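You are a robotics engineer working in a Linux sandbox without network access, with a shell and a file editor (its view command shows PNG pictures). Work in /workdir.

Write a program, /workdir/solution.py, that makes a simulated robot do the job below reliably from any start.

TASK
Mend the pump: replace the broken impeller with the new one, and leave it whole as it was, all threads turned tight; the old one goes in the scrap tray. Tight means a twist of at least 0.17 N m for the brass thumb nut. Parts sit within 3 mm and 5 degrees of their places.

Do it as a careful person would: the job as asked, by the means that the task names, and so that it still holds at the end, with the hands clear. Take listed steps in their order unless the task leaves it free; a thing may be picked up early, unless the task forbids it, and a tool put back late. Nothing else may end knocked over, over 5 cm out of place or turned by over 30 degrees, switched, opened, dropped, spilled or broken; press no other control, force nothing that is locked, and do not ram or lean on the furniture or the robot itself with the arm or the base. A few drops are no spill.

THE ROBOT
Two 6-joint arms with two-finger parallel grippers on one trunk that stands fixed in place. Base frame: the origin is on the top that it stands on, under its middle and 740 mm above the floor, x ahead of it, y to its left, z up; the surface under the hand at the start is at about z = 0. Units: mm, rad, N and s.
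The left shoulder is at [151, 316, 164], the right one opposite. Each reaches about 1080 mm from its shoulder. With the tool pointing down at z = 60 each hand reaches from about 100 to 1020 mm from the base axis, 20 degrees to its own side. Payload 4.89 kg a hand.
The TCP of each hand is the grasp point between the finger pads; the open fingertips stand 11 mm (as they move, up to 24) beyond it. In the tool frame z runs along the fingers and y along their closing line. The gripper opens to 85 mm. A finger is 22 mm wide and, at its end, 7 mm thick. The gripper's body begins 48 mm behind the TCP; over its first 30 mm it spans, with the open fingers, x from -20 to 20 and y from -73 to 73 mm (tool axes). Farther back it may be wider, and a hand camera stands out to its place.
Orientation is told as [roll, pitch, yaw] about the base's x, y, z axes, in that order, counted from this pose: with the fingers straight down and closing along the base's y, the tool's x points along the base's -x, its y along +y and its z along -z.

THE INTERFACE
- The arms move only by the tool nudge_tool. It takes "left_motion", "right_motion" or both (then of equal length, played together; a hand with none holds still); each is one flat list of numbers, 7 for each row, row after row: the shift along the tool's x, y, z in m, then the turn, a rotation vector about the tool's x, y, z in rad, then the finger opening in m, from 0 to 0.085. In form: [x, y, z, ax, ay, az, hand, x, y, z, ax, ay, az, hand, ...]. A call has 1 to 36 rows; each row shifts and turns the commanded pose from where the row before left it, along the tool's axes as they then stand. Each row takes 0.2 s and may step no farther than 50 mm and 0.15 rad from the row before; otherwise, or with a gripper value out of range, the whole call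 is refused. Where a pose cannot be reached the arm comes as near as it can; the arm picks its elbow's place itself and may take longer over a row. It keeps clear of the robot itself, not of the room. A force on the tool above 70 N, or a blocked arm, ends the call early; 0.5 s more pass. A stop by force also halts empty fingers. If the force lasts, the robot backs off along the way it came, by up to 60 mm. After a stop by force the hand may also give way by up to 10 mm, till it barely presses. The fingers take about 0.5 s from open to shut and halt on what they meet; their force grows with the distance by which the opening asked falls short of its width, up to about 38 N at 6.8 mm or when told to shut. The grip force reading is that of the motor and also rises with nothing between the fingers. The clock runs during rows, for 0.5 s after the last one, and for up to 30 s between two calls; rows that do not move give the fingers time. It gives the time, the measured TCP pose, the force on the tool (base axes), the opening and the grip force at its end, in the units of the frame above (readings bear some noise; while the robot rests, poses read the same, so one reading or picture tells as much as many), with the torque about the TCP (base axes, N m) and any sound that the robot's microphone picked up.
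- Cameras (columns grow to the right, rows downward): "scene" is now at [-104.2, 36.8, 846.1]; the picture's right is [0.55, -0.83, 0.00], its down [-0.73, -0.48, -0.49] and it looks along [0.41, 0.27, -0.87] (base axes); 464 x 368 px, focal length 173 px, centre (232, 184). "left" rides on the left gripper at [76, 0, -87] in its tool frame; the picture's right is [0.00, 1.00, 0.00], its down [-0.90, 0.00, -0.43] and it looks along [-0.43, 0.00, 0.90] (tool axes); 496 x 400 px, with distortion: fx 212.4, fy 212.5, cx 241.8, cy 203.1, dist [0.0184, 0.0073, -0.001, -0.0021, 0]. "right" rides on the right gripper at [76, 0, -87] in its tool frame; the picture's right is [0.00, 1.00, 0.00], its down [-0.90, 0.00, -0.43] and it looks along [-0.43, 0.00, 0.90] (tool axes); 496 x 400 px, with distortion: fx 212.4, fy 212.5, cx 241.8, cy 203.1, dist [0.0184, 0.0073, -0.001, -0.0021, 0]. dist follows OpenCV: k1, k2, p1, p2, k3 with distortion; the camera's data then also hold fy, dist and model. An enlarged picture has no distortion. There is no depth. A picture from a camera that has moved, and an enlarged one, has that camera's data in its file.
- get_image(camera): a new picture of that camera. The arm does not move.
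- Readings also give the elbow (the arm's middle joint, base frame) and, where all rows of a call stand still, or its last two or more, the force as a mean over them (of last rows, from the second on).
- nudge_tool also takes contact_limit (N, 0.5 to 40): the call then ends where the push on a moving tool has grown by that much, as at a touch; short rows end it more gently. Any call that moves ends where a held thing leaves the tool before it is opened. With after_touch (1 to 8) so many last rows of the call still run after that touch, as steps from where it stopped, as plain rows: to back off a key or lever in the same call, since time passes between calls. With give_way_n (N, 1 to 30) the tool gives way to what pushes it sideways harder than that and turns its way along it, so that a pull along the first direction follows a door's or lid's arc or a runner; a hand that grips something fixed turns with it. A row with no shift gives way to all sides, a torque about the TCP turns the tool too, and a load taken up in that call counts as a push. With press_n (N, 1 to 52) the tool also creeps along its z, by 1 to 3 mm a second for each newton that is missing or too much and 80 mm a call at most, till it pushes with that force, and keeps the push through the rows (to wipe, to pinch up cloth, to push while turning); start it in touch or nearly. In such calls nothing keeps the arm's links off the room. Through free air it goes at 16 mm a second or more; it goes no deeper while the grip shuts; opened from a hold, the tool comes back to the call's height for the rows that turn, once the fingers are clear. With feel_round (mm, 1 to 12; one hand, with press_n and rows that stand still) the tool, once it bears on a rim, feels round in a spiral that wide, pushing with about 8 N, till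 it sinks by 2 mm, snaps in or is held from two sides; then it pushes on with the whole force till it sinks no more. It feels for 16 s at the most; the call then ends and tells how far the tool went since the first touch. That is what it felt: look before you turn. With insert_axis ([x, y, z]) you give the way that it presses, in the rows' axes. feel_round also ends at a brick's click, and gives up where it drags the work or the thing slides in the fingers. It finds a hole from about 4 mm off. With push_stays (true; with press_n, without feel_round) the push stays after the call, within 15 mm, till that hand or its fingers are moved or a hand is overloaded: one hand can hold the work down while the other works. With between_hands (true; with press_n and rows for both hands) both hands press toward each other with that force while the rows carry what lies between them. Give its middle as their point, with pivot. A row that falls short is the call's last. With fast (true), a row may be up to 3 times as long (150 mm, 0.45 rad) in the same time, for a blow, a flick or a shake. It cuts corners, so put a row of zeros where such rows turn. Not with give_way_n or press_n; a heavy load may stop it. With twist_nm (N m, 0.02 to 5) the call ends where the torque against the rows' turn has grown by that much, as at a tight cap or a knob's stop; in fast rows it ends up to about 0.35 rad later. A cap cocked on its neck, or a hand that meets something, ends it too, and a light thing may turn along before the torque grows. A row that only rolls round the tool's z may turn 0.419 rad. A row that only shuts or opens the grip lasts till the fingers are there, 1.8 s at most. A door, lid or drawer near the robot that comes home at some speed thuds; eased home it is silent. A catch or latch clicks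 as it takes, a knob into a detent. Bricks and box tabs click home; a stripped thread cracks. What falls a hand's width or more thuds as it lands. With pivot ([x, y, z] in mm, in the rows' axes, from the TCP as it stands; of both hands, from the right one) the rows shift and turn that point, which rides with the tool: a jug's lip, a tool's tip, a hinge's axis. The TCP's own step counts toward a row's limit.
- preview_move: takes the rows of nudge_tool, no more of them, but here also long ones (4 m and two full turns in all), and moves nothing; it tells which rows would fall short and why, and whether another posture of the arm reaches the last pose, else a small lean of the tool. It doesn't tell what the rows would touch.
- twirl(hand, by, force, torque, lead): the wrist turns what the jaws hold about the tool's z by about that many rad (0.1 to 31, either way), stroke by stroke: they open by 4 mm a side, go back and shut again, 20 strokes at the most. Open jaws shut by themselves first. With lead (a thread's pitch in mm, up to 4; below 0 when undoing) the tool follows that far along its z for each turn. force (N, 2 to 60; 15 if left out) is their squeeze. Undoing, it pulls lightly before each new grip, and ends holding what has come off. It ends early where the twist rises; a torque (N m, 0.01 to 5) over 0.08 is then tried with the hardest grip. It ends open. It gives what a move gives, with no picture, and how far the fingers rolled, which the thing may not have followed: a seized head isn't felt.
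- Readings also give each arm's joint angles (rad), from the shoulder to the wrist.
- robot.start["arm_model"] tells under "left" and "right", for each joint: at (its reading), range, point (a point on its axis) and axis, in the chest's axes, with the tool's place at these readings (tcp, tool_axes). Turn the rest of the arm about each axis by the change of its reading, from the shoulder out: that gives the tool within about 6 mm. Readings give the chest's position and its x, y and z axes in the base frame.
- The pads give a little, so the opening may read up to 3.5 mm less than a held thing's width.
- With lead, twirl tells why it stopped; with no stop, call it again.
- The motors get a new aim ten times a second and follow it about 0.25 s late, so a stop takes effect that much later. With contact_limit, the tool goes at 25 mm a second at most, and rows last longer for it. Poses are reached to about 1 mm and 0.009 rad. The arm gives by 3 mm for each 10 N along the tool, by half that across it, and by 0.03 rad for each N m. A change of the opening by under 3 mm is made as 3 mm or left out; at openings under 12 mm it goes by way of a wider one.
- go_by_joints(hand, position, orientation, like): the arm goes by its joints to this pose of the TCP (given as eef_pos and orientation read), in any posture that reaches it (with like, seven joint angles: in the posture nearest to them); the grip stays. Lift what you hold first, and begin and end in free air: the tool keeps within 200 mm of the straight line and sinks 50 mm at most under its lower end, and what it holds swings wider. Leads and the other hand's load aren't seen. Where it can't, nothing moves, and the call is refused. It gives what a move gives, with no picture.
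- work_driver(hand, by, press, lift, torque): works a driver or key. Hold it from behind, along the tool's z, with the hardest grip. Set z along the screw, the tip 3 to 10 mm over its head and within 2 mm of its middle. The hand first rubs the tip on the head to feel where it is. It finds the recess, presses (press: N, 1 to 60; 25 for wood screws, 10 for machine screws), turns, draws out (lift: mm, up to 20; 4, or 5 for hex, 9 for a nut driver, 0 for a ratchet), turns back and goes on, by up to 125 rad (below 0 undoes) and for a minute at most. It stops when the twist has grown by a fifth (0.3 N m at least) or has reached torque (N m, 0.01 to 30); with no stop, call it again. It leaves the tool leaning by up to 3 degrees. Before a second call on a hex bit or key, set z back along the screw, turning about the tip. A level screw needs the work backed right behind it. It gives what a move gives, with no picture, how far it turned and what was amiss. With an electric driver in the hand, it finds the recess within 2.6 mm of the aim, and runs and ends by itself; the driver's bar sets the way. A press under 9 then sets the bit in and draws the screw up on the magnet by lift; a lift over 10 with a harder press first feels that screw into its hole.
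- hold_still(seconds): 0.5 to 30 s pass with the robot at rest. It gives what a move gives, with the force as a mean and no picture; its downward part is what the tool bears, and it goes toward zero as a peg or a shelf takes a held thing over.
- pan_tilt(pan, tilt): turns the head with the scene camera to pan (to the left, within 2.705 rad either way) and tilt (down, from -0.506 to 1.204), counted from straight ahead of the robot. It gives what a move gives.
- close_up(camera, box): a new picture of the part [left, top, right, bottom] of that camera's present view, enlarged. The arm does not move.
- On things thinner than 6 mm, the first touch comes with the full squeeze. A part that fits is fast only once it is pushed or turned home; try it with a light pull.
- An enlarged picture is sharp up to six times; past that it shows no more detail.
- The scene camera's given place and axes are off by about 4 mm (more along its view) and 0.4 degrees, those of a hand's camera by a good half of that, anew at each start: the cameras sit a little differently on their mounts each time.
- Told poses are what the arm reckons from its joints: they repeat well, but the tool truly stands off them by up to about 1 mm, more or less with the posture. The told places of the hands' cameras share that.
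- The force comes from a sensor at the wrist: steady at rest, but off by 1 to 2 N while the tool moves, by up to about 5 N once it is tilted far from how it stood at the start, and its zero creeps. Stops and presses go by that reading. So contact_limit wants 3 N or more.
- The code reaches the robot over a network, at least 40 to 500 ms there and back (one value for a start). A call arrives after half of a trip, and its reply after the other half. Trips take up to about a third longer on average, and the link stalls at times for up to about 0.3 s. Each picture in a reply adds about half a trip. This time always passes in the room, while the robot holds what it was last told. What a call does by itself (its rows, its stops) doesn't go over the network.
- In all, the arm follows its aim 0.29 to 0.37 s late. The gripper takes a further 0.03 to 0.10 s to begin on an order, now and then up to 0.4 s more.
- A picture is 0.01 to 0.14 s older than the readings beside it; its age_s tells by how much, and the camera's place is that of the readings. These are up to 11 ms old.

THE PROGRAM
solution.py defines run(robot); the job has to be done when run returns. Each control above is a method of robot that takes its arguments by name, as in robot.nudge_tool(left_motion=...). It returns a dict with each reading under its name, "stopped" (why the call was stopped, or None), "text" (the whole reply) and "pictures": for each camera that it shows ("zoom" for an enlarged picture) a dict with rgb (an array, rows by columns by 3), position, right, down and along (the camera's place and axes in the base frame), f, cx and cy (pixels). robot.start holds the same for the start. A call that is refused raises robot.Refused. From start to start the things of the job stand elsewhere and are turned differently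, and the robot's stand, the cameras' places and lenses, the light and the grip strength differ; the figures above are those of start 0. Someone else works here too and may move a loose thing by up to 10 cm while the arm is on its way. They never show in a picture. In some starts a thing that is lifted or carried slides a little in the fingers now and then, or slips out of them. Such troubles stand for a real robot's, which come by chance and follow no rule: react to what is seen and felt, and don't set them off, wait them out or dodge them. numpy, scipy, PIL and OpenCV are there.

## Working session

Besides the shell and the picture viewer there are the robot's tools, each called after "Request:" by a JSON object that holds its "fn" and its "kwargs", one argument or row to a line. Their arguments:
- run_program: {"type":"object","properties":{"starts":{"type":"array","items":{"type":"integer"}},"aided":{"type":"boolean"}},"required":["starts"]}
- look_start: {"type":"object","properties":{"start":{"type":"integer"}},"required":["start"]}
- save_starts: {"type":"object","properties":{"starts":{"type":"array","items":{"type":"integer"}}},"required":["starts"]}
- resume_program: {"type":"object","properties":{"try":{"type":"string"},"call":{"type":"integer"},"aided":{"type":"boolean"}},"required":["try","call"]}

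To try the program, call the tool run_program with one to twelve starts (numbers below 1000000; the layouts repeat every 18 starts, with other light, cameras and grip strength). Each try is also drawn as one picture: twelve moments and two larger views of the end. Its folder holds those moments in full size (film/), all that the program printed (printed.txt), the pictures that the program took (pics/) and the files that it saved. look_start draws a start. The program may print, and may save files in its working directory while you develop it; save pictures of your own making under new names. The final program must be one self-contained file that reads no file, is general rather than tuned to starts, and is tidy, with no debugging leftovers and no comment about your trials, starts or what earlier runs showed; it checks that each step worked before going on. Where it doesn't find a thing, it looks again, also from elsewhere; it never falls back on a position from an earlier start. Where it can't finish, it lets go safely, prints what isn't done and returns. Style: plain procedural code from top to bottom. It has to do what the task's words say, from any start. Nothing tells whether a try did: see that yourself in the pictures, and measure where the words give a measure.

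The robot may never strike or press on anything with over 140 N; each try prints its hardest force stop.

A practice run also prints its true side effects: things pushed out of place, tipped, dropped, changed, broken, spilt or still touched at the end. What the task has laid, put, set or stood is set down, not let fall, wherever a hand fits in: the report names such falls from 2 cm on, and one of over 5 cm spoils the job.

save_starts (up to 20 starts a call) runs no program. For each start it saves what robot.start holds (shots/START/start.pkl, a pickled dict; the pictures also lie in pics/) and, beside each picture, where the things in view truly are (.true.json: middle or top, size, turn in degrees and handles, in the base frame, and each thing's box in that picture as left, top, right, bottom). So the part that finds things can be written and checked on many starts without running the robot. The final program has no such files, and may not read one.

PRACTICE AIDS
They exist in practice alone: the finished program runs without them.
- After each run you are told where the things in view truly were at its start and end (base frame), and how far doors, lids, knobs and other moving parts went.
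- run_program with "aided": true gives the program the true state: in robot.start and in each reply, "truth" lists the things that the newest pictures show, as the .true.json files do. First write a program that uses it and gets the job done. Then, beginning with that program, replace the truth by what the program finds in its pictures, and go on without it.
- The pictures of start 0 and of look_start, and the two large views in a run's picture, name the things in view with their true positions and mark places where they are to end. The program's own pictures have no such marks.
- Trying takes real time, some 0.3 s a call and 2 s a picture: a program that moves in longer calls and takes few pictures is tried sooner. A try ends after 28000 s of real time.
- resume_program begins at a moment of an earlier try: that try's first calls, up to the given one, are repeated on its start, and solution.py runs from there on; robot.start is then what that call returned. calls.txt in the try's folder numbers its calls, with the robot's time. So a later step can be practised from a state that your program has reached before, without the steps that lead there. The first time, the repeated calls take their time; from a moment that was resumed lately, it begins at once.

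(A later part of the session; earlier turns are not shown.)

View /workdir/pics/m_scene.png

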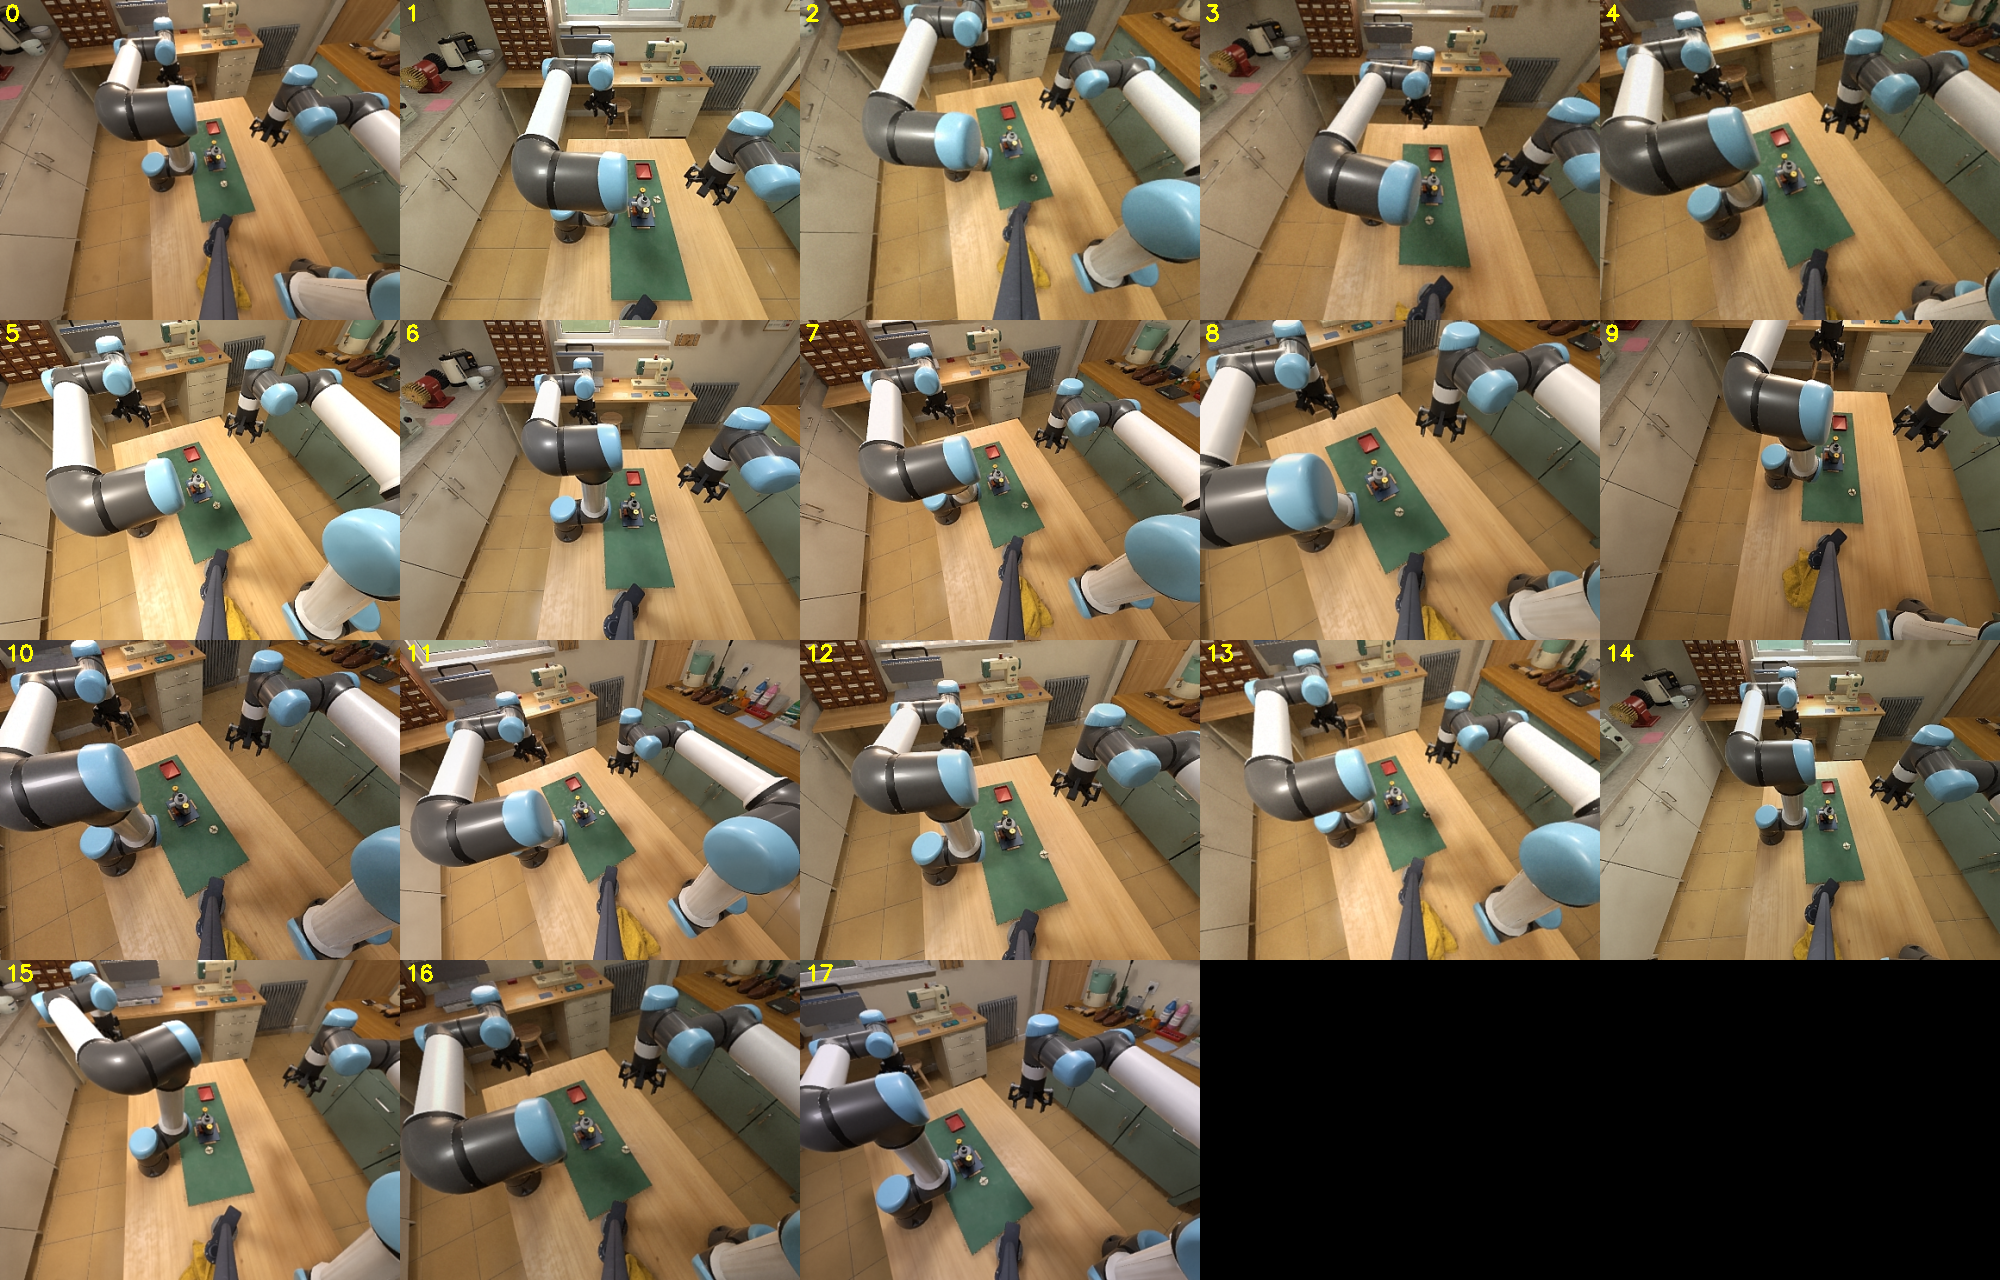

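View /workdir/pics/m_right.png

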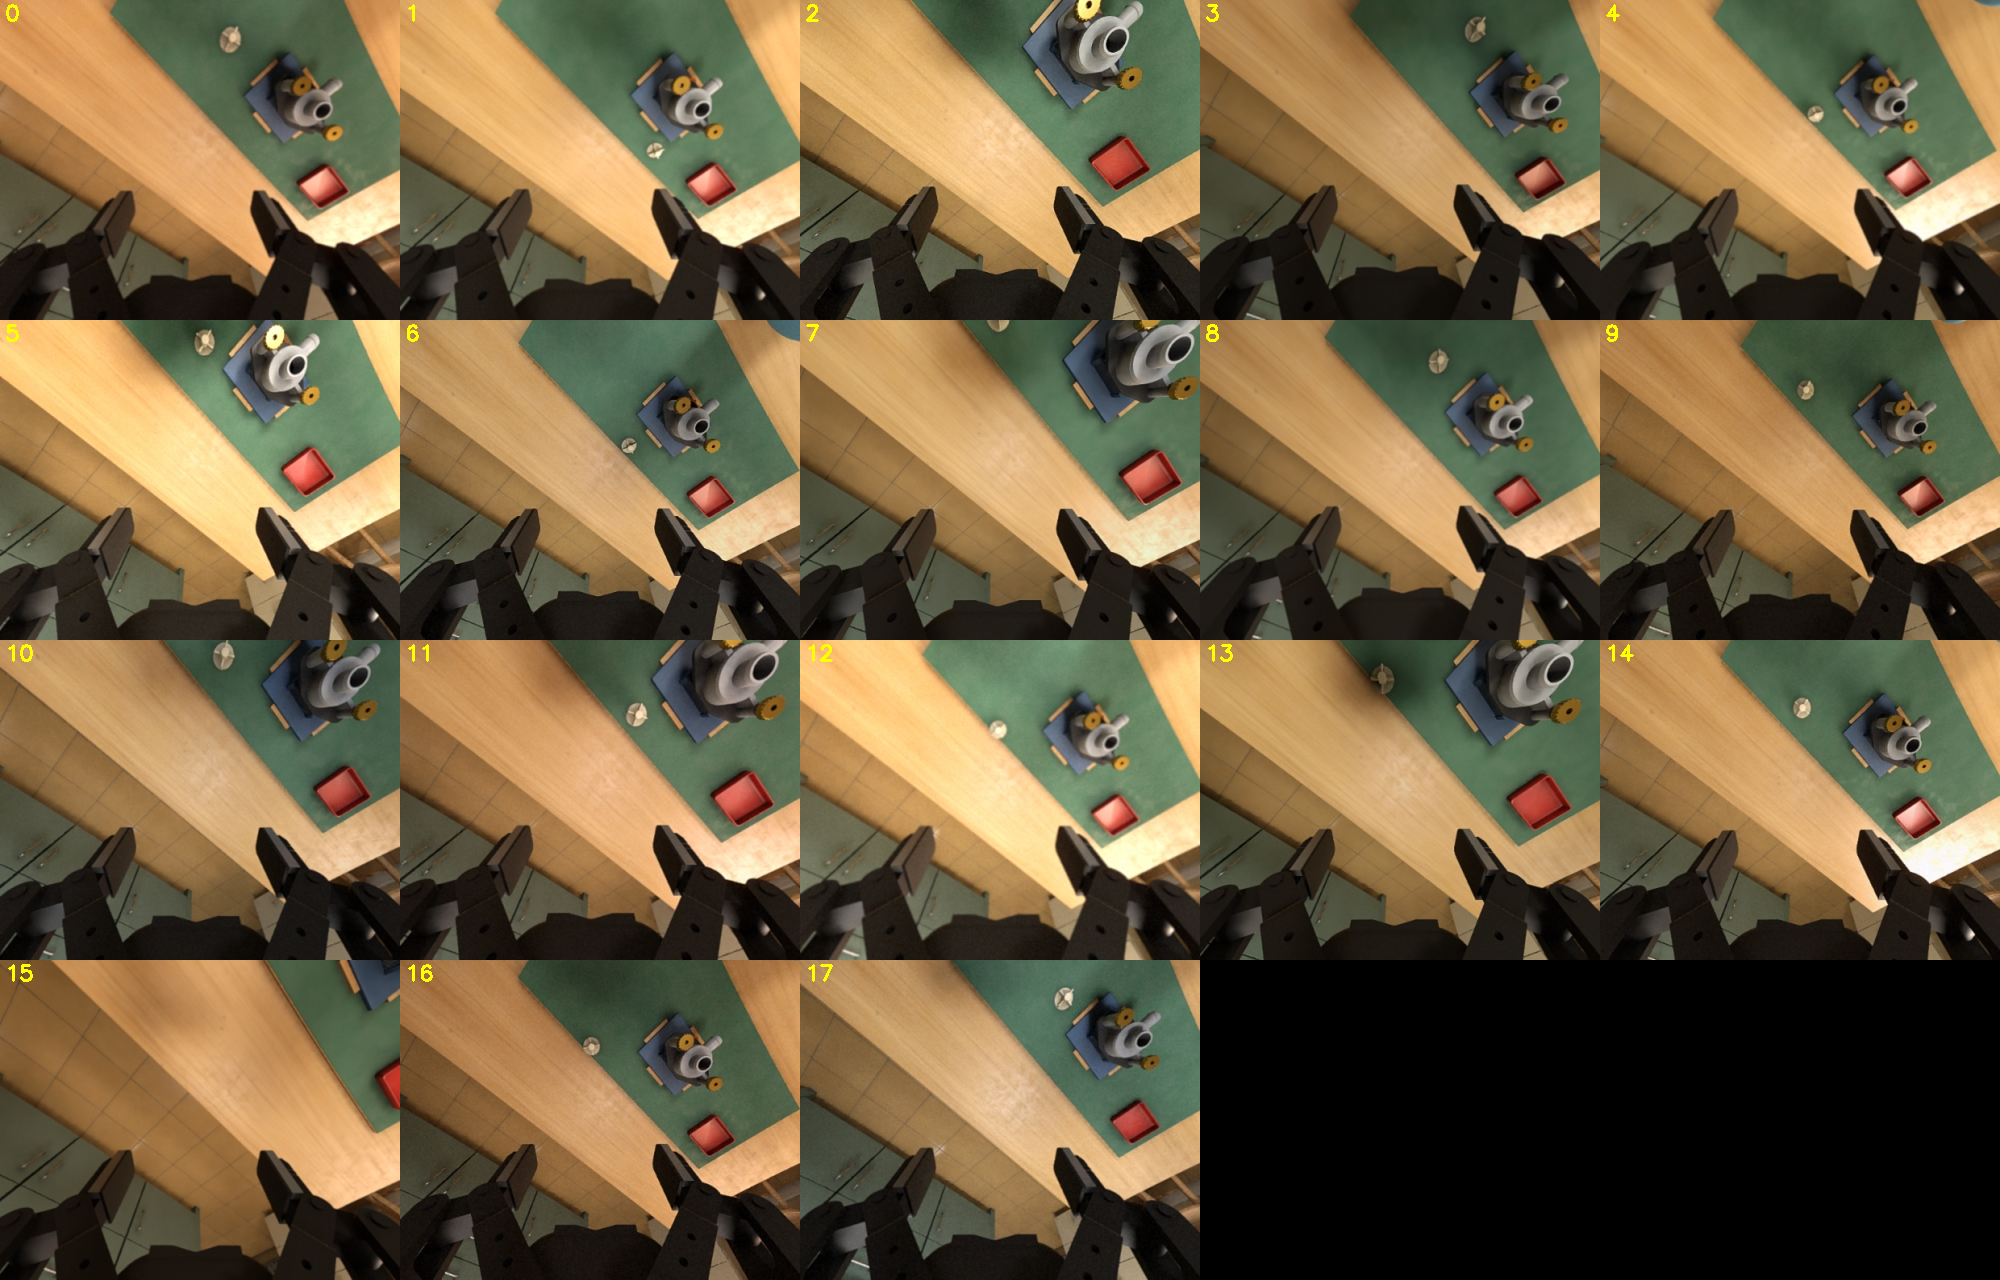

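```bash
mkdir -p /workdir/dev; cd /workdir; cat > dev/base.py <<'E'
import numpy as np, cv2, pickle
from scipy.spatial.transform import Rotation as Rot
R0=np.diag([-1.,1.,-1.])
class S: pass
def rot_of(rpy): return Rot.from_euler('xyz',rpy).as_matrix()@R0
def rpy_of(R): return Rot.from_matrix(R@R0).as_euler('xyz')
def down(yaw): return rot_of([0,0,yaw])
def pose(r,h='right'): return np.array(r[h+'_eef_pos'],float), rot_of(r[h+'_orientation'])
def rows_to(p,R,p1,R1,op,step=40.,turn=0.14,nmin=1):
    rv=Rot.from_matrix(R.T@R1).as_rotvec()
    n=int(max(nmin,np.ceil(np.linalg.norm(p1-p)/step),np.ceil(np.linalg.norm(rv)/turn)))
    out=[];Rc=R.copy();d=(p1-p)/n
    for i in range(n):
        out.append(list(Rc.T@d/1000)+list(rv/n)+[op/1000])
        Rc=Rc@Rot.from_rotvec(rv/n).as_matrix()
    return out
def brief(r,h='right'):
    return f"t={r['t']} p={r[h+'_eef_pos']} o={r[h+'_orientation']} F={r[h+'_contact_force']} T={r[h+'_wrist_torque']} op={r[h+'_opening']} g={r[h+'_grasp_force']} stop={r['stopped']}"
def nudge(robot,rows,h='right',**k):
    for i in range(0,len(rows),36):
        r=robot.nudge_tool(**{h+'_motion':[float(x) for row in rows[i:i+36] for x in row]},**k)
        S.r=r
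        if r['stopped']: break
    print('  ',brief(r,h))
    return r
def go(robot,p1,R1,op,h='right',step=40.,turn=0.14,**k):
    p,R=pose(S.r,h)
    return nudge(robot,rows_to(p,R,np.array(p1,float),R1,op,step,turn),h,**k)
def project(pic,P):
    P=np.atleast_2d(np.array(P,float))-pic['position']
    z=P@pic['along'];x=P@pic['right']/z;y=P@pic['down']/z
    if 'dist' in pic:
        k1,k2,p1,p2,k3=pic['dist'];r2=x*x+y*y;g=1+k1*r2+k2*r2*r2+k3*r2**3
        x,y=x*g+2*p1*x*y+p2*(r2+2*x*x),y*g+p1*(r2+2*y*y)+2*p2*x*y
    return np.c_[pic['cx']+pic['f']*x,pic['cy']+pic.get('fy',pic['f'])*y]
def cam_pose_for(target,dist,azim,elev):
    """tool pose so the camera looks at target from azim/elev"""
    a=-np.array([np.cos(elev)*np.cos(azim),np.cos(elev)*np.sin(azim),np.sin(elev)])
    right=np.array([np.sin(azim),-np.cos(azim),0.])
    dn=np.cross(a,right)
    Ct=np.array([[0,1,0],[-0.9025,0,-0.4308],[-0.4308,0,0.9025]]).T
    return a,right,dn
def zoom(robot,P,half,cam='right',pic=None):
    pic=pic or S.r['pictures'][cam]
    u,v=project(pic,P)[0]
    r=robot.close_up(camera=cam,box=[int(u-half),int(v-half*0.8),int(u+half),int(v+half*0.8)])
    return r
def truth(r,name):
    return [t for t in r.get('truth',[]) if t['name']==name]
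E
cat > dev/e1.py <<'E'
def run(robot):
    S.r=robot.start
    print(robot.start['truth'])
    C=np.array([351.5,231.5,110.])
    r=go(robot,[351.5,231.5,260],down(0),85)
    print(r['text']); print(r.keys(), r['pictures'].keys())
    print(r.get('truth'))
    for yaw in (0,np.pi/4,3*np.pi/4,-np.pi/4):
        R=down(yaw)
        p=C+[0,0,95]
        r=go(robot,p,R,85)
        r=robot.get_image(camera='right'); pic=r['pictures']['right']
        z=zoom(robot,C,90,pic=pic)
        print(z['text'], {k:(v if k!='rgb' else v.shape) for k,v in z['pictures']['zoom'].items()})
    # side views
    for yaw in (-np.pi/4,np.pi/4):
        R=down(yaw)@Rot.from_rotvec([0,-0.6,0]).as_matrix()
        p=C-R[:,2]*110
        print(robot.preview_move(right_motion=[float(x) for row in rows_to(*pose(S.r),p,R,85) for x in row])['text'])
        r=go(robot,p,R,85)
        r=robot.get_image(camera='right'); pic=r['pictures']['right']
        z=zoom(robot,C-[0,0,20],90,pic=pic)
        r=go(robot,C+[0,0,150],down(yaw),85)
    I=np.array(truth(robot.start,'new impeller')[0]['centre'])
    r=go(robot,I+[0,0,230],down(0),85)
    r=go(robot,I+[0,0,70],down(0),85)
    r=robot.get_image(camera='right'); pic=r['pictures']['right']
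    z=zoom(robot,I,42,pic=pic)
E
cat > dev/mk.sh <<'E'
#!/bin/bash
cd /workdir; cat dev/base.py dev/$1.py > solution.py
E
chmod +x dev/mk.sh; dev/mk.sh e1
```

```text
(no output)
```

Request:
{"fn": "run_program", "kwargs": {
  "starts": [0],
  "aided": true
}}

```text
start 0: the program ran to its end; ended at 20 s after 27 calls; force stops 0; side effects: none; picture: runs/002_start0/film.png
truly, at the start (base frame, mm): pump housing middle [343.0, 241.0, 105.0], turned -135.0 degrees; new impeller middle [239.0, 102.0, 24.0], turned 151.0 degrees; brass thumb nut middle [388.0, 268.0, 116.0], turned -135.0 degrees; brass thumb nut middle [315.0, 195.0, 116.0], turned -135.0 degrees; pump scrap top [562.0, 371.0, 15.0], turned -135.0 degrees; drain pump motor middle [350.0, 230.0, 65.0], turned -135.0 degrees; green work board middle [343.0, 237.0, 9.0], turned -135.0 degrees; scrap tray middle [562.0, 371.0, 22.0], turned -135.0 degrees
truly, at the end (base frame, mm): pump housing middle [343.0, 241.0, 105.0], turned -135.0 degrees; new impeller middle [239.0, 102.0, 24.0], turned 151.0 degrees; brass thumb nut middle [388.0, 268.0, 116.0], turned -135.0 degrees; brass thumb nut middle [315.0, 195.0, 116.0], turned -135.0 degrees; broken impeller middle [350.0, 230.0, 87.0], turned -135.0 degrees; pump scrap top [562.0, 371.0, 15.0], turned -135.0 degrees; drain pump motor middle [350.0, 230.0, 65.0], turned -135.0 degrees; green work board middle [343.0, 237.0, 9.0], turned -135.0 degrees; scrap tray middle [562.0, 371.0, 22.0], turned -135.0 degrees
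] o=[0.002, 0.0, 0.783] F=[0.0, -1.2, 0.4] T=[0.18, 0.0, 0.01] op=85.2 g=0.0 stop=None
2.75 times; it has an f, cx and cy of its own {'position': array([298.4, 177.6, 293.4]), 'right': array([-0.7049,  0.7094, -0.0008]), 'down': array([0.6403, 0.6369, 0.4293]), 'along': array([ 0.305 ,  0.3021, -0.9032]), 'f': 583.3, 'cx': 246.8, 'cy': 229.9, 'age_s': 0.02, 'rgb': (394, 496, 3)}
   t=8.8 p=[351.2, 231.9, 204.1] o=[-0.002, 0.005, 2.364] F=[-0.1, -0.6, 0.5] T=[0.08, 0.0, -0.01] op=85.2 g=0.1 stop=None
2.75 times; it has an f, cx and cy of its own {'position': array([404.4, 178.8, 291.6]), 'right': array([-0.7031, -0.7111, -0.0015]), 'down': array([-0.6444,  0.6363,  0.424 ]), 'along': array([-0.3006,  0.299 , -0.9056]), 'f': 583.3, 'cx': 249.4, 'cy': 227.2, 'age_s': 0.043, 'rgb': (394, 496, 3)}
   t=12.4 p=[350.3, 233.5, 204.1] o=[-0.002, 0.003, -2.259] F=[0.2, -0.3, 0.4] T=[0.05, 0.03, 0.01] op=85.2 g=0.0 stop=None
2.75 times; it has an f, cx and cy of its own {'position': array([398. , 291.5, 291.8]), 'right': array([ 0.7721, -0.6355,  0.0012]), 'down': array([-0.5748, -0.6977,  0.4276]), 'along': array([-0.2709, -0.3308, -0.9039]), 'f': 583.3, 'cx': 243.9, 'cy': 224.3, 'age_s': 0.021, 'rgb': (394, 496, 3)}
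right hand would fall short: row 1, 2, 3, 4, 5, 6, 7, 8, 9, 10, 11, 12 (row 1: joint 6 at its end (1 is at the shoulder); short by 3.0 mm and 0.122 rad; no clear posture reaches the last pose from here; it does with the tool turned by [0.192, 0.192, 0.0] rad about the base axes)
   t=13.8 p=[348.9, 233.8, 204.2] o=[0.007, 0.002, -2.251] F=[-0.3, -0.7, -0.1] T=[0.11, -0.04, 0.0] op=85.2 g=0.1 stop=None
   t=15.1 p=[348.3, 234.7, 204.5] o=[0.016, 0.0, -2.251] F=[0.4, -1.1, -0.3] T=[0.16, 0.06, -0.02] op=85.2 g=0.1 stop=None
right hand would fall short: row 1, 2, 3, 4, 5, 6, 7, 8, 9, 10, 11, 12, 13, 14, 15, 16, 17, 18, 19, 20, 21, 22 (row 1: joint 6 at its end (1 is at the shoulder); short by 3.0 mm and 0.122 rad; another posture of the arm reaches the last pose)
   t=16.1 p=[346.6, 235.3, 204.5] o=[0.024, -0.004, -2.243] F=[0.3, -0.5, 0.0] T=[0.07, 0.04, -0.01] op=85.2 g=0.1 stop=None
   t=17.4 p=[346.1, 236.0, 204.1] o=[0.024, -0.004, -2.243] F=[0.1, -0.9, 0.2] T=[0.14, 0.02, -0.01] op=85.2 g=0.1 stop=None
   t=18.3 p=[345.2, 235.6, 204.3] o=[0.024, -0.004, -2.243] F=[0.4, -0.7, 0.8] T=[0.11, 0.05, -0.02] op=85.2 g=0.1 stop=None
   t=19.2 p=[343.8, 235.7, 204.3] o=[0.024, -0.004, -2.243] F=[-0.1, -1.0, 0.1] T=[0.15, -0.01, -0.01] op=85.2 g=0.1 stop=None
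```

```bash
cd /workdir/runs/002_start0; ls . pics; head -c 5000 printed.txt; cat calls.txt | cut -c1-200 | head -12
```

```text
.:
calls.txt
film
film.png
pics
printed.txt
solution.py

pics:
000_left.json
000_left.png
000_right.json
000_right.png
000_scene.json
000_scene.png
003_right.json
003_right.png
004_zoom.json
004_zoom.png
007_right.json
007_right.png
008_zoom.json
008_zoom.png
010_right.json
010_right.png
011_zoom.json
011_zoom.png
014_right.json
014_right.png
015_zoom.json
015_zoom.png
018_right.json
018_right.png
019_zoom.json
019_zoom.png
023_right.json
023_right.png
024_zoom.json
024_zoom.png
029_right.json
029_right.png
030_zoom.json
030_zoom.png
[{'name': 'pump housing', 'centre': [343.0, 241.0, 105.0], 'size': [121.0, 86.0, 61.0], 'yaw': -135.0, 'tilt': 0, 'foot_top_z': [74.0, 135.0]}, {'name': 'new impeller', 'centre': [239.0, 102.0, 24.0], 'size': [38.0, 38.0, 26.0], 'yaw': 151.0, 'tilt': 0, 'foot_top_z': [11.0, 37.0]}, {'name': 'brass thumb nut', 'centre': [388.0, 268.0, 116.0], 'size': [25.0, 25.0, 17.0], 'yaw': -135.0, 'tilt': 0, 'foot_top_z': [108.0, 125.0]}, {'name': 'brass thumb nut', 'centre': [315.0, 195.0, 116.0], 'size': [25.0, 25.0, 17.0], 'yaw': -135.0, 'tilt': 0, 'foot_top_z': [108.0, 125.0]}, {'name': 'pump scrap', 'top': [562.0, 371.0, 15.0], 'size': [104.0, 79.0], 'yaw': -135.0}, {'name': 'drain pump motor', 'centre': [350.0, 230.0, 65.0], 'size': [150.0, 110.0, 107.0], 'yaw': -135.0, 'tilt': 0, 'foot_top_z': [11.0, 118.0]}, {'name': 'green work board', 'centre': [343.0, 237.0, 9.0], 'size': [700.0, 300.0, 18.0], 'yaw': -135.0, 'tilt': 0, 'foot_top_z': [0.0, 18.0]}, {'name': 'scrap tray', 'centre': [562.0, 371.0, 22.0], 'size': [110.0, 85.0, 22.0], 'yaw': -135.0, 'tilt': 0, 'foot_top_z': [11.0, 33.0]}]
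   t=1.9 p=[350.9, 232.1, 259.7] o=[-0.001, 0.0, 0.0] F=[-0.1, -0.6, 0.0] T=[0.1, -0.01, -0.01] op=85.2 g=0.1 stop=None
t: 1.9
left_eef_pos: [452.7, 587.4, 307.0]
left_orientation: [0.0, 0.002, -0.002]
left_contact_force: [0.1, 0.0, 0.0]
left_wrist_torque: [0.01, 0.02, 0.0]
left_opening: 85.2
left_grasp_force: 0.0
left_joint angles: [-0.721, -0.201, 0.0, 1.852, 1.648, 1.573, -0.724]
left_elbow: [1.0, 359.1, 580.0]
right_eef_pos: [350.9, 232.1, 259.7]
right_orientation: [-0.001, 0.0, 0.0]
right_contact_force: [-0.1, -0.6, 0.0]
right_wrist_torque: [0.1, -0.01, -0.01]
right_opening: 85.2
right_grasp_force: 0.1
right_joint angles: [0.963, 0.52, 0.0, 1.131, 1.648, 1.573, 0.963]
right_elbow: [175.1, -242.9, 532.9]
right joints allow a turn about the tool's z of: [2.094, -4.014]
chest position: [-0.1, -0.0, 164.2]
chest axes: [[1.0, 0.0001, 0.0], [-0.0001, 1.0, 0.0], [0.0, 0.0, 1.0]]
head pan, tilt: [0.585, 1.054]
dict_keys(['stopped', 'text', 't', 'left_eef_pos', 'left_orientation', 'left_contact_force', 'left_wrist_torque', 'left_opening', 'left_grasp_force', 'left_joint angles', 'left_elbow', 'right_eef_pos', 'right_orientation', 'right_contact_force', 'right_wrist_torque', 'right_opening', 'right_grasp_force', 'right_joint angles', 'right_elbow', "right joints allow a turn about the tool's z of", 'chest position', 'chest axes', 'head pan, tilt', 'truth', 'pictures']) dict_keys([])
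[{'name': 'pump housing', 'centre': [343.0, 241.0, 105.0], 'size': [121.0, 86.0, 61.0], 'yaw': -135.0, 'tilt': 0, 'foot_top_z': [74.0, 135.0]}, {'name': 'new impeller', 'centre': [239.0, 102.0, 24.0], 'size': [38.0, 38.0, 26.0], 'yaw': 151.0, 'tilt': 0, 'foot_top_z': [11.0, 37.0]}, {'name': 'brass thumb nut', 'centre': [388.0, 268.0, 116.0], 'size': [25.0, 25.0, 17.0], 'yaw': -135.0, 'tilt': 0, 'foot_top_z': [108.0, 125.0]}, {'name': 'brass thumb nut', 'centre': [315.0, 195.0, 116.0], 'size': [25.0, 25.0, 17.0], 'yaw': -135.0, 'tilt': 0, 'foot_top_z': [108.0, 125.0]}, {'name': 'pump scrap', 'top': [562.0, 371.0, 15.0], 'size': [104.0, 79.0], 'yaw': -135.0}, {'name': 'drain pump motor', 'centre': [350.0, 230.0, 65.0], 'size': [150.0, 110.0, 107.0], 'yaw': -135.0, 'tilt': 0, 'foot_top_z': [11.0, 118.0]}, {'name': 'green work board', 'centre': [343.0, 237.0, 9.0], 'size': [700.0, 300.0, 18.0], 'yaw': -135.0, 'tilt': 0, 'foot_top_z': [0.0, 18.0]}, {'name': 'scrap tray', 'centre': [562.0, 371.0, 22.0], 'size': [110.0, 85.0, 22.0], 'yaw': -135.0, 'tilt': 0, 'foot_top_z': [11.0, 33.0]}]
   t=3.0 p=[351.7, 231.1, 204.7] o=[0.0, 0.002, 0.0] F=[-0.2, 0.2, 0.8] T=[-0.02, -0.04, 0.01] op=85.2 g=0.1 stop=None
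2.75 times; it has an f, cx and cy of its own {'position': array([276.1, 231.1, 292.3]), 'right': array([ 1.0e-04,  1.0e+00, -1.9e-03]), 'down': array([9.026e-01, 8.000e-04, 4.306e-01]), 'along': array([ 0.4306, -0.0017, -0.9026]), 'f': 583.3, 'cx': 246.8, 'cy': 229.9, 'age_s': 0.027, 'rgb': (394, 496, 3)}
   t=5.3 p=[352.0, 231.0, 205.9] o=[0.002, 0.0, 0.783] F=[0.0, -1.2, 0.4] T=[0.18, 0.0, 0.01] op=85.2 g=0.0 stop=None
2.75 times; it has an f, cx and cy of its own {'position': array([298.4, 177.6, 293.4]), 'right': array([-0.7049,  0.7094, -0.0008]), 'down': array([0.6403, 0.6369, 0.4293]), 'along': array([ 0.305 ,  0.3021, -0.9032]), 'f': 583.3, 'cx': 246.8, 'cy': 229.9, 'age_s': 0.02, 'rgb': (394, 496, 3)}
   t=8.8 p=[351.2, 231.9, 204.1] o=[-0.002, 0.005, 2.364] F=[-0.1, -0.6, 0.5] T=[0.08, 0.0, -0.01] op=85.2 g=0.1 stop=None
2.75 times; it has an f, cx and cy of its own {'position': array([404.4, 178.8, 291.6]), 'right': array([-0.7031, -0.7111, -0.0015]), 'down': array([-0.6444,  0.6363,  0.424 ]), 'along': array([-0.3006,  0.299 , -0.9056]), 'f': 583.3, 'cx': 249.4, 'cy': 227.2, 'age_s': 0.043, 'rgb': (394, 496, 3)}
   t=12.4 p=[350.3, 233.5, 204.1] o=[-0.002, 0.003, -2.259] F=[0.2, -0.3, 0.4] T=[0.05, 0.03, 0.01] op=85.2 g=0.0 stop=None
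2.75 times; it has 1 1.9 s nudge_tool
2 3.0 s nudge_tool
3 3.1 s get_image
4 3.3 s close_up
5 5.3 s nudge_tool
6 5.4 s get_image
7 5.6 s close_up
8 8.8 s nudge_tool
9 8.9 s get_image
10 9.1 s close_up
11 12.4 s nudge_tool
12 12.6 s get_image
```

```bash
cd /workdir; cat > dev/mont.py <<'E'
import sys,cv2,numpy as np
out=sys.argv[1];cols=int(sys.argv[2]);sc=float(sys.argv[3]);fs=sys.argv[4:]
W,H=int(496*sc),int(400*sc)
ims=[]
for f in fs:
    im=cv2.imread(f)
    k=min(W/im.shape[1],H/im.shape[0])
    im=cv2.resize(im,None,fx=k,fy=k,interpolation=cv2.INTER_CUBIC if k>1 else cv2.INTER_AREA)[:H,:W]
    c=np.zeros((H,W,3),np.uint8);c[:im.shape[0],:im.shape[1]]=im
    cv2.putText(c,'/'.join(f.split('/')[-3:]).replace('/pics','').replace('.png',''),(4,14),0,0.45,(0,255,255),1)
    ims.append(c)
while len(ims)%cols: ims.append(np.zeros_like(ims[0]))
cv2.imwrite(out,np.vstack([np.hstack(ims[i:i+cols]) for i in range(0,len(ims),cols)]))
E
python3 dev/mont.py pics/a.png 2 1.6 runs/002_start0/pics/{004,008,011,015}_zoom.png
```

```text
(no output)
```

View /workdir/pics/a.png

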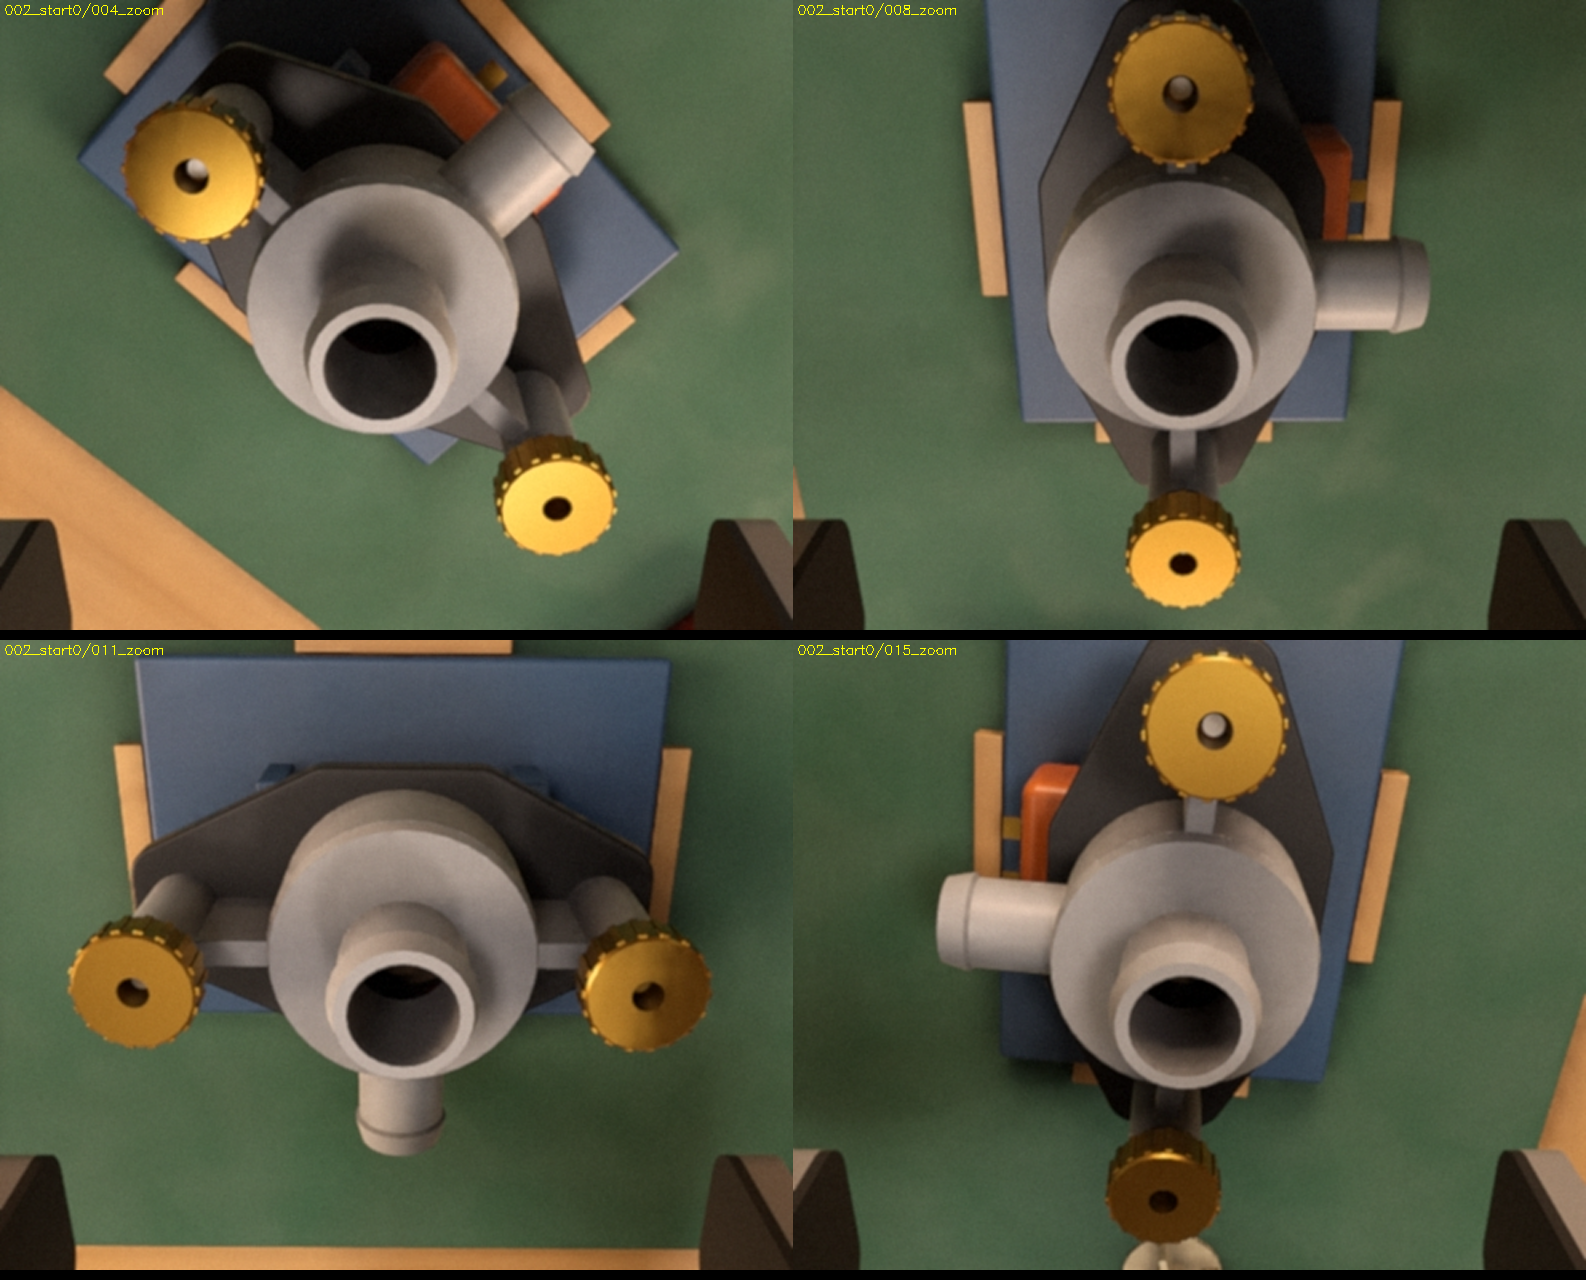

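```bash
cd /workdir; cat > dev/e2.py <<'E'
def run(robot):
    S.r=robot.start
    C=np.array([350,230,100.])
    r=go(robot,[351.5,231.5,260],down(0),85)
    for yaw in (3*np.pi/4,np.pi/4,-np.pi/4):
        r=go(robot,C+[0,0,170],down(yaw),85)
        R=down(yaw)@Rot.from_rotvec([0,-0.75,0]).as_matrix()
        p=C-R[:,2]*110
        print(robot.preview_move(right_motion=[float(x) for row in rows_to(*pose(S.r),p,R,85) for x in row])['text'])
        r=go(robot,p,R,85)
        r=robot.get_image(camera='right'); pic=r['pictures']['right']
        z=zoom(robot,C-[0,0,15],85,pic=pic)
        r=go(robot,C+[0,0,170],down(yaw),85)
    I=np.array(truth(robot.start,'new impeller')[0]['centre'])
    r=go(robot,I+[0,0,230],down(0),85)
    r=go(robot,I+[0,0,70],down(0),85)
    r=robot.get_image(camera='right'); pic=r['pictures']['right']
    z=zoom(robot,I,42,pic=pic)
    R=down(0)@Rot.from_rotvec([0,0.43,0]).as_matrix()
    r=go(robot,I+[0,0,140]-R@[76,0,-87],R,85)
    r=robot.get_image(camera='right'); pic=r['pictures']['right']
    z=zoom(robot,I,42,pic=pic)
    R=down(0)@Rot.from_rotvec([0,-0.7,0]).as_matrix()
    r=go(robot,I-R[:,2]*70,R,85)
    r=robot.get_image(camera='right'); pic=r['pictures']['right']
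    z=zoom(robot,I,42,pic=pic)
E
dev/mk.sh e2
```

```text
(no output)
```

Request:
{"fn": "run_program", "kwargs": {
  "starts": [0],
  "aided": true
}}

```text
start 0: the program ran to its end; ended at 34 s after 29 calls; force stops 0; side effects: none; picture: runs/003_start0/film.png
truly, at the start (base frame, mm): pump housing middle [343.0, 241.0, 105.0], turned -135.0 degrees; new impeller middle [239.0, 102.0, 24.0], turned 151.0 degrees; brass thumb nut middle [388.0, 268.0, 116.0], turned -135.0 degrees; brass thumb nut middle [315.0, 195.0, 116.0], turned -135.0 degrees; pump scrap top [562.0, 371.0, 15.0], turned -135.0 degrees; drain pump motor middle [350.0, 230.0, 65.0], turned -135.0 degrees; green work board middle [343.0, 237.0, 9.0], turned -135.0 degrees; scrap tray middle [562.0, 371.0, 22.0], turned -135.0 degrees
truly, at the end (base frame, mm): pump housing middle [343.0, 241.0, 105.0], turned -135.0 degrees; new impeller middle [239.0, 102.0, 24.0], turned 151.0 degrees; brass thumb nut middle [315.0, 195.0, 116.0], turned -135.0 degrees; pump scrap top [562.0, 371.0, 15.0], turned -135.0 degrees; drain pump motor middle [350.0, 230.0, 65.0], turned -135.0 degrees; green work board middle [343.0, 237.0, 9.0], turned -135.0 degrees; scrap tray middle [562.0, 371.0, 22.0], turned -135.0 degrees; yellow t-shirt middle [-162.0, -115.0, 26.0], its own corners (two of the hem, then the upper outer ends) [[-155.0, -133.0, 1.0], [-138.0, -68.0, 1.0], [-127.0, -27.0, 5.0], [-166.0, -214.0, 1.0]], the middle of its top edge [-81.0, -34.0, 1.0], 24% lying open
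   t=1.9 p=[350.9, 232.1, 259.7] o=[-0.001, 0.0, 0.0] F=[-0.1, -0.6, 0.0] T=[0.1, -0.01, -0.01] op=85.2 g=0.1 stop=None
   t=6.0 p=[350.1, 229.7, 270.2] o=[0.004, -0.002, 2.358] F=[-0.4, 0.1, 0.2] T=[-0.01, -0.04, -0.01] op=85.2 g=0.1 stop=None
every row is in reach
   t=8.1 p=[403.8, 177.0, 180.7] o=[-0.005, -0.75, 2.356] F=[-1.3, -0.9, -0.1] T=[0.09, -0.14, -0.17] op=85.2 g=0.0 stop=None
   t=10.4 p=[349.8, 230.4, 270.5] o=[0.0, 0.003, 2.362] F=[0.4, -0.6, 0.0] T=[0.1, 0.06, 0.0] op=85.2 g=0.1 stop=None
   t=13.5 p=[349.6, 229.9, 269.8] o=[0.002, 0.0, 0.78] F=[-0.2, -1.0, 0.5] T=[0.16, -0.02, -0.02] op=85.2 g=0.1 stop=None
every row is in reach
   t=15.6 p=[297.1, 176.1, 180.6] o=[0.0, -0.751, 0.787] F=[0.0, -0.5, 0.5] T=[0.02, 0.08, 0.06] op=85.2 g=0.1 stop=None
   t=17.9 p=[350.2, 231.3, 270.4] o=[-0.005, 0.0, 0.787] F=[0.0, -0.6, -0.1] T=[0.08, 0.0, -0.01] op=85.2 g=0.1 stop=None
   t=21.0 p=[350.1, 229.9, 270.1] o=[-0.002, 0.002, -0.787] F=[-0.1, -1.1, 0.2] T=[0.17, -0.01, -0.01] op=85.2 g=0.1 stop=None
right hand would fall short: row 5, 6 (row 5: the arm would meet the other arm; short by 19.0 mm and 0.122 rad; no clear posture reaches the last pose from here; it does with the tool turned by [0.367, 0.367, 0.0] rad about the base axes)
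   t=22.9 p=[315.2, 264.5, 211.9] o=[0.005, -0.49, -0.791] F=[0.7, -0.7, 2.0] T=[0.2, 0.2, 0.01] op=85.2 g=0.0 stop=None
   t=24.7 p=[350.1, 230.3, 270.2] o=[-0.003, 0.002, -0.784] F=[0.0, 0.1, -0.2] T=[-0.01, 0.02, -0.01] op=85.2 g=0.0 stop=None
   t=26.7 p=[239.3, 101.3, 253.4] o=[-0.002, 0.0, 0.005] F=[0.1, -0.2, 0.5] T=[0.04, 0.02, 0.0] op=85.2 g=0.1 stop=None
   t=28.2 p=[239.3, 102.8, 94.1] o=[0.0, 0.0, -0.005] F=[0.0, -0.9, 0.8] T=[0.14, 0.0, 0.01] op=85.2 g=0.1 stop=None
   t=30.1 p=[271.9, 101.9, 53.7] o=[0.003, 0.428, 0.005] F=[-1.0, -0.5, 0.2] T=[0.07, -0.16, -0.03] op=85.2 g=0.0 stop=None
   t=33.1 p=[196.7, 101.7, 76.8] o=[-0.003, -0.653, 0.002] F=[0.7, -0.6, 1.4] T=[0.09, 0.23, 0.07] op=85.2 g=0.1 stop=None
```

```bash
cd /workdir; python3 dev/mont.py pics/a.png 3 1.3 runs/003_start0/pics/*_zoom.png
```

```text
(no output)
```

View /workdir/pics/a.png

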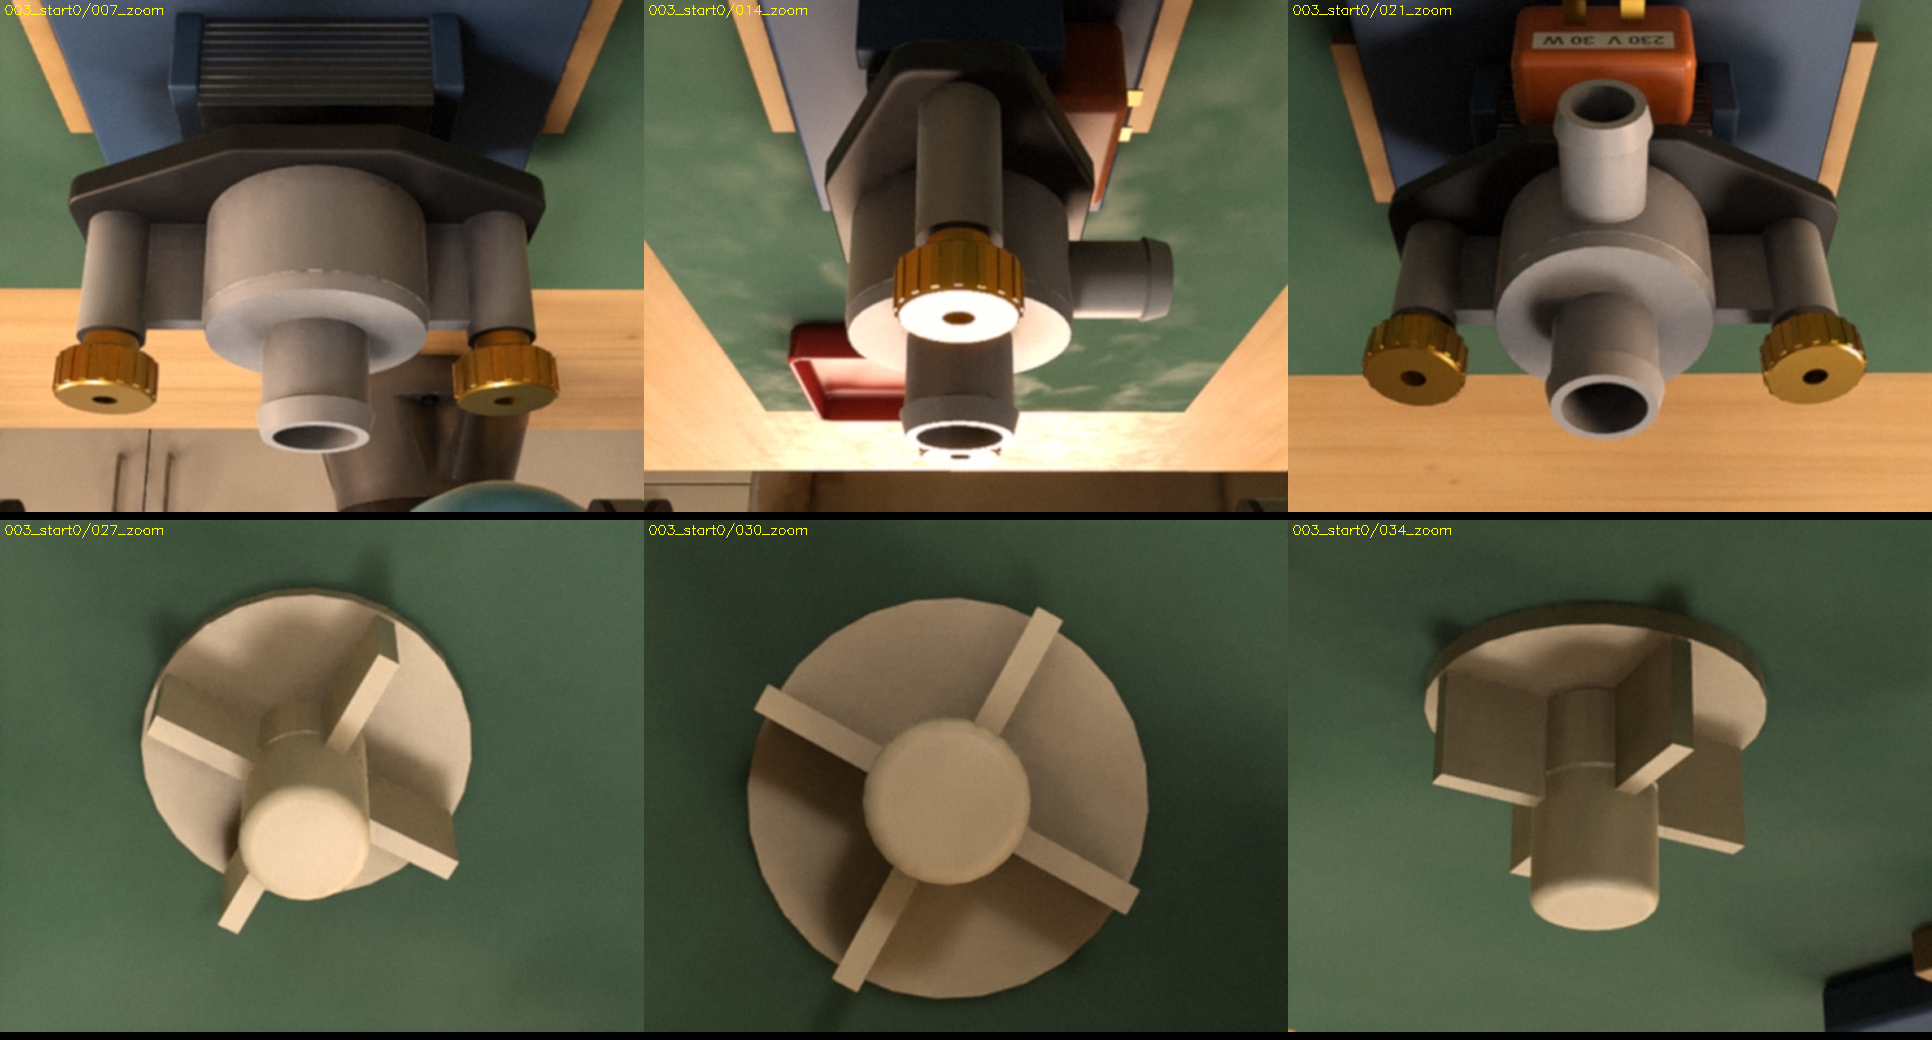

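```bash
cd /workdir; cat > dev/e3.py <<'E'
def run(robot):
    S.r=robot.start
    # fingertip extension by touching the board
    P=np.array([420,150,0.])
    r=go(robot,P+[0,0,200],down(np.pi/4),85)
    for op in (85,45,33,24,13,0):
        r=go(robot,P+[0,0,45],down(np.pi/4),op)
        r=nudge(robot,[[0,0,0,0,0,0,op/1000]]*3)
        print('touch',op)
        r=go(robot,P+[0,0,15],down(np.pi/4),op,step=1.0,contact_limit=4)
        print(r['text'].split('\n')[0:2], r['stopped'])
    r=go(robot,P+[0,0,200],down(np.pi/4),40)
    N=np.array([315.3,195.4,0])
    r=go(robot,N+[0,0,190],down(np.pi/4),40)
    r=go(robot,N+[0,0,150],down(np.pi/4),40)
    r=robot.get_image(camera='right')
    r=go(robot,N+[0,0,137],down(np.pi/4),40,contact_limit=5)
    r=robot.get_image(camera='right')
    r=nudge(robot,[[0,0,0,0,0,0,0.020]]*3)
    r=robot.get_image(camera='right')
    r=robot.twirl(hand='right',by=-31,force=30,lead=-1.0); S.r=r
    print(r['text'])
    r=robot.get_image(camera='right')
    print(truth(r,'brass thumb nut'))
E
dev/mk.sh e3
```

```text
(no output)
```

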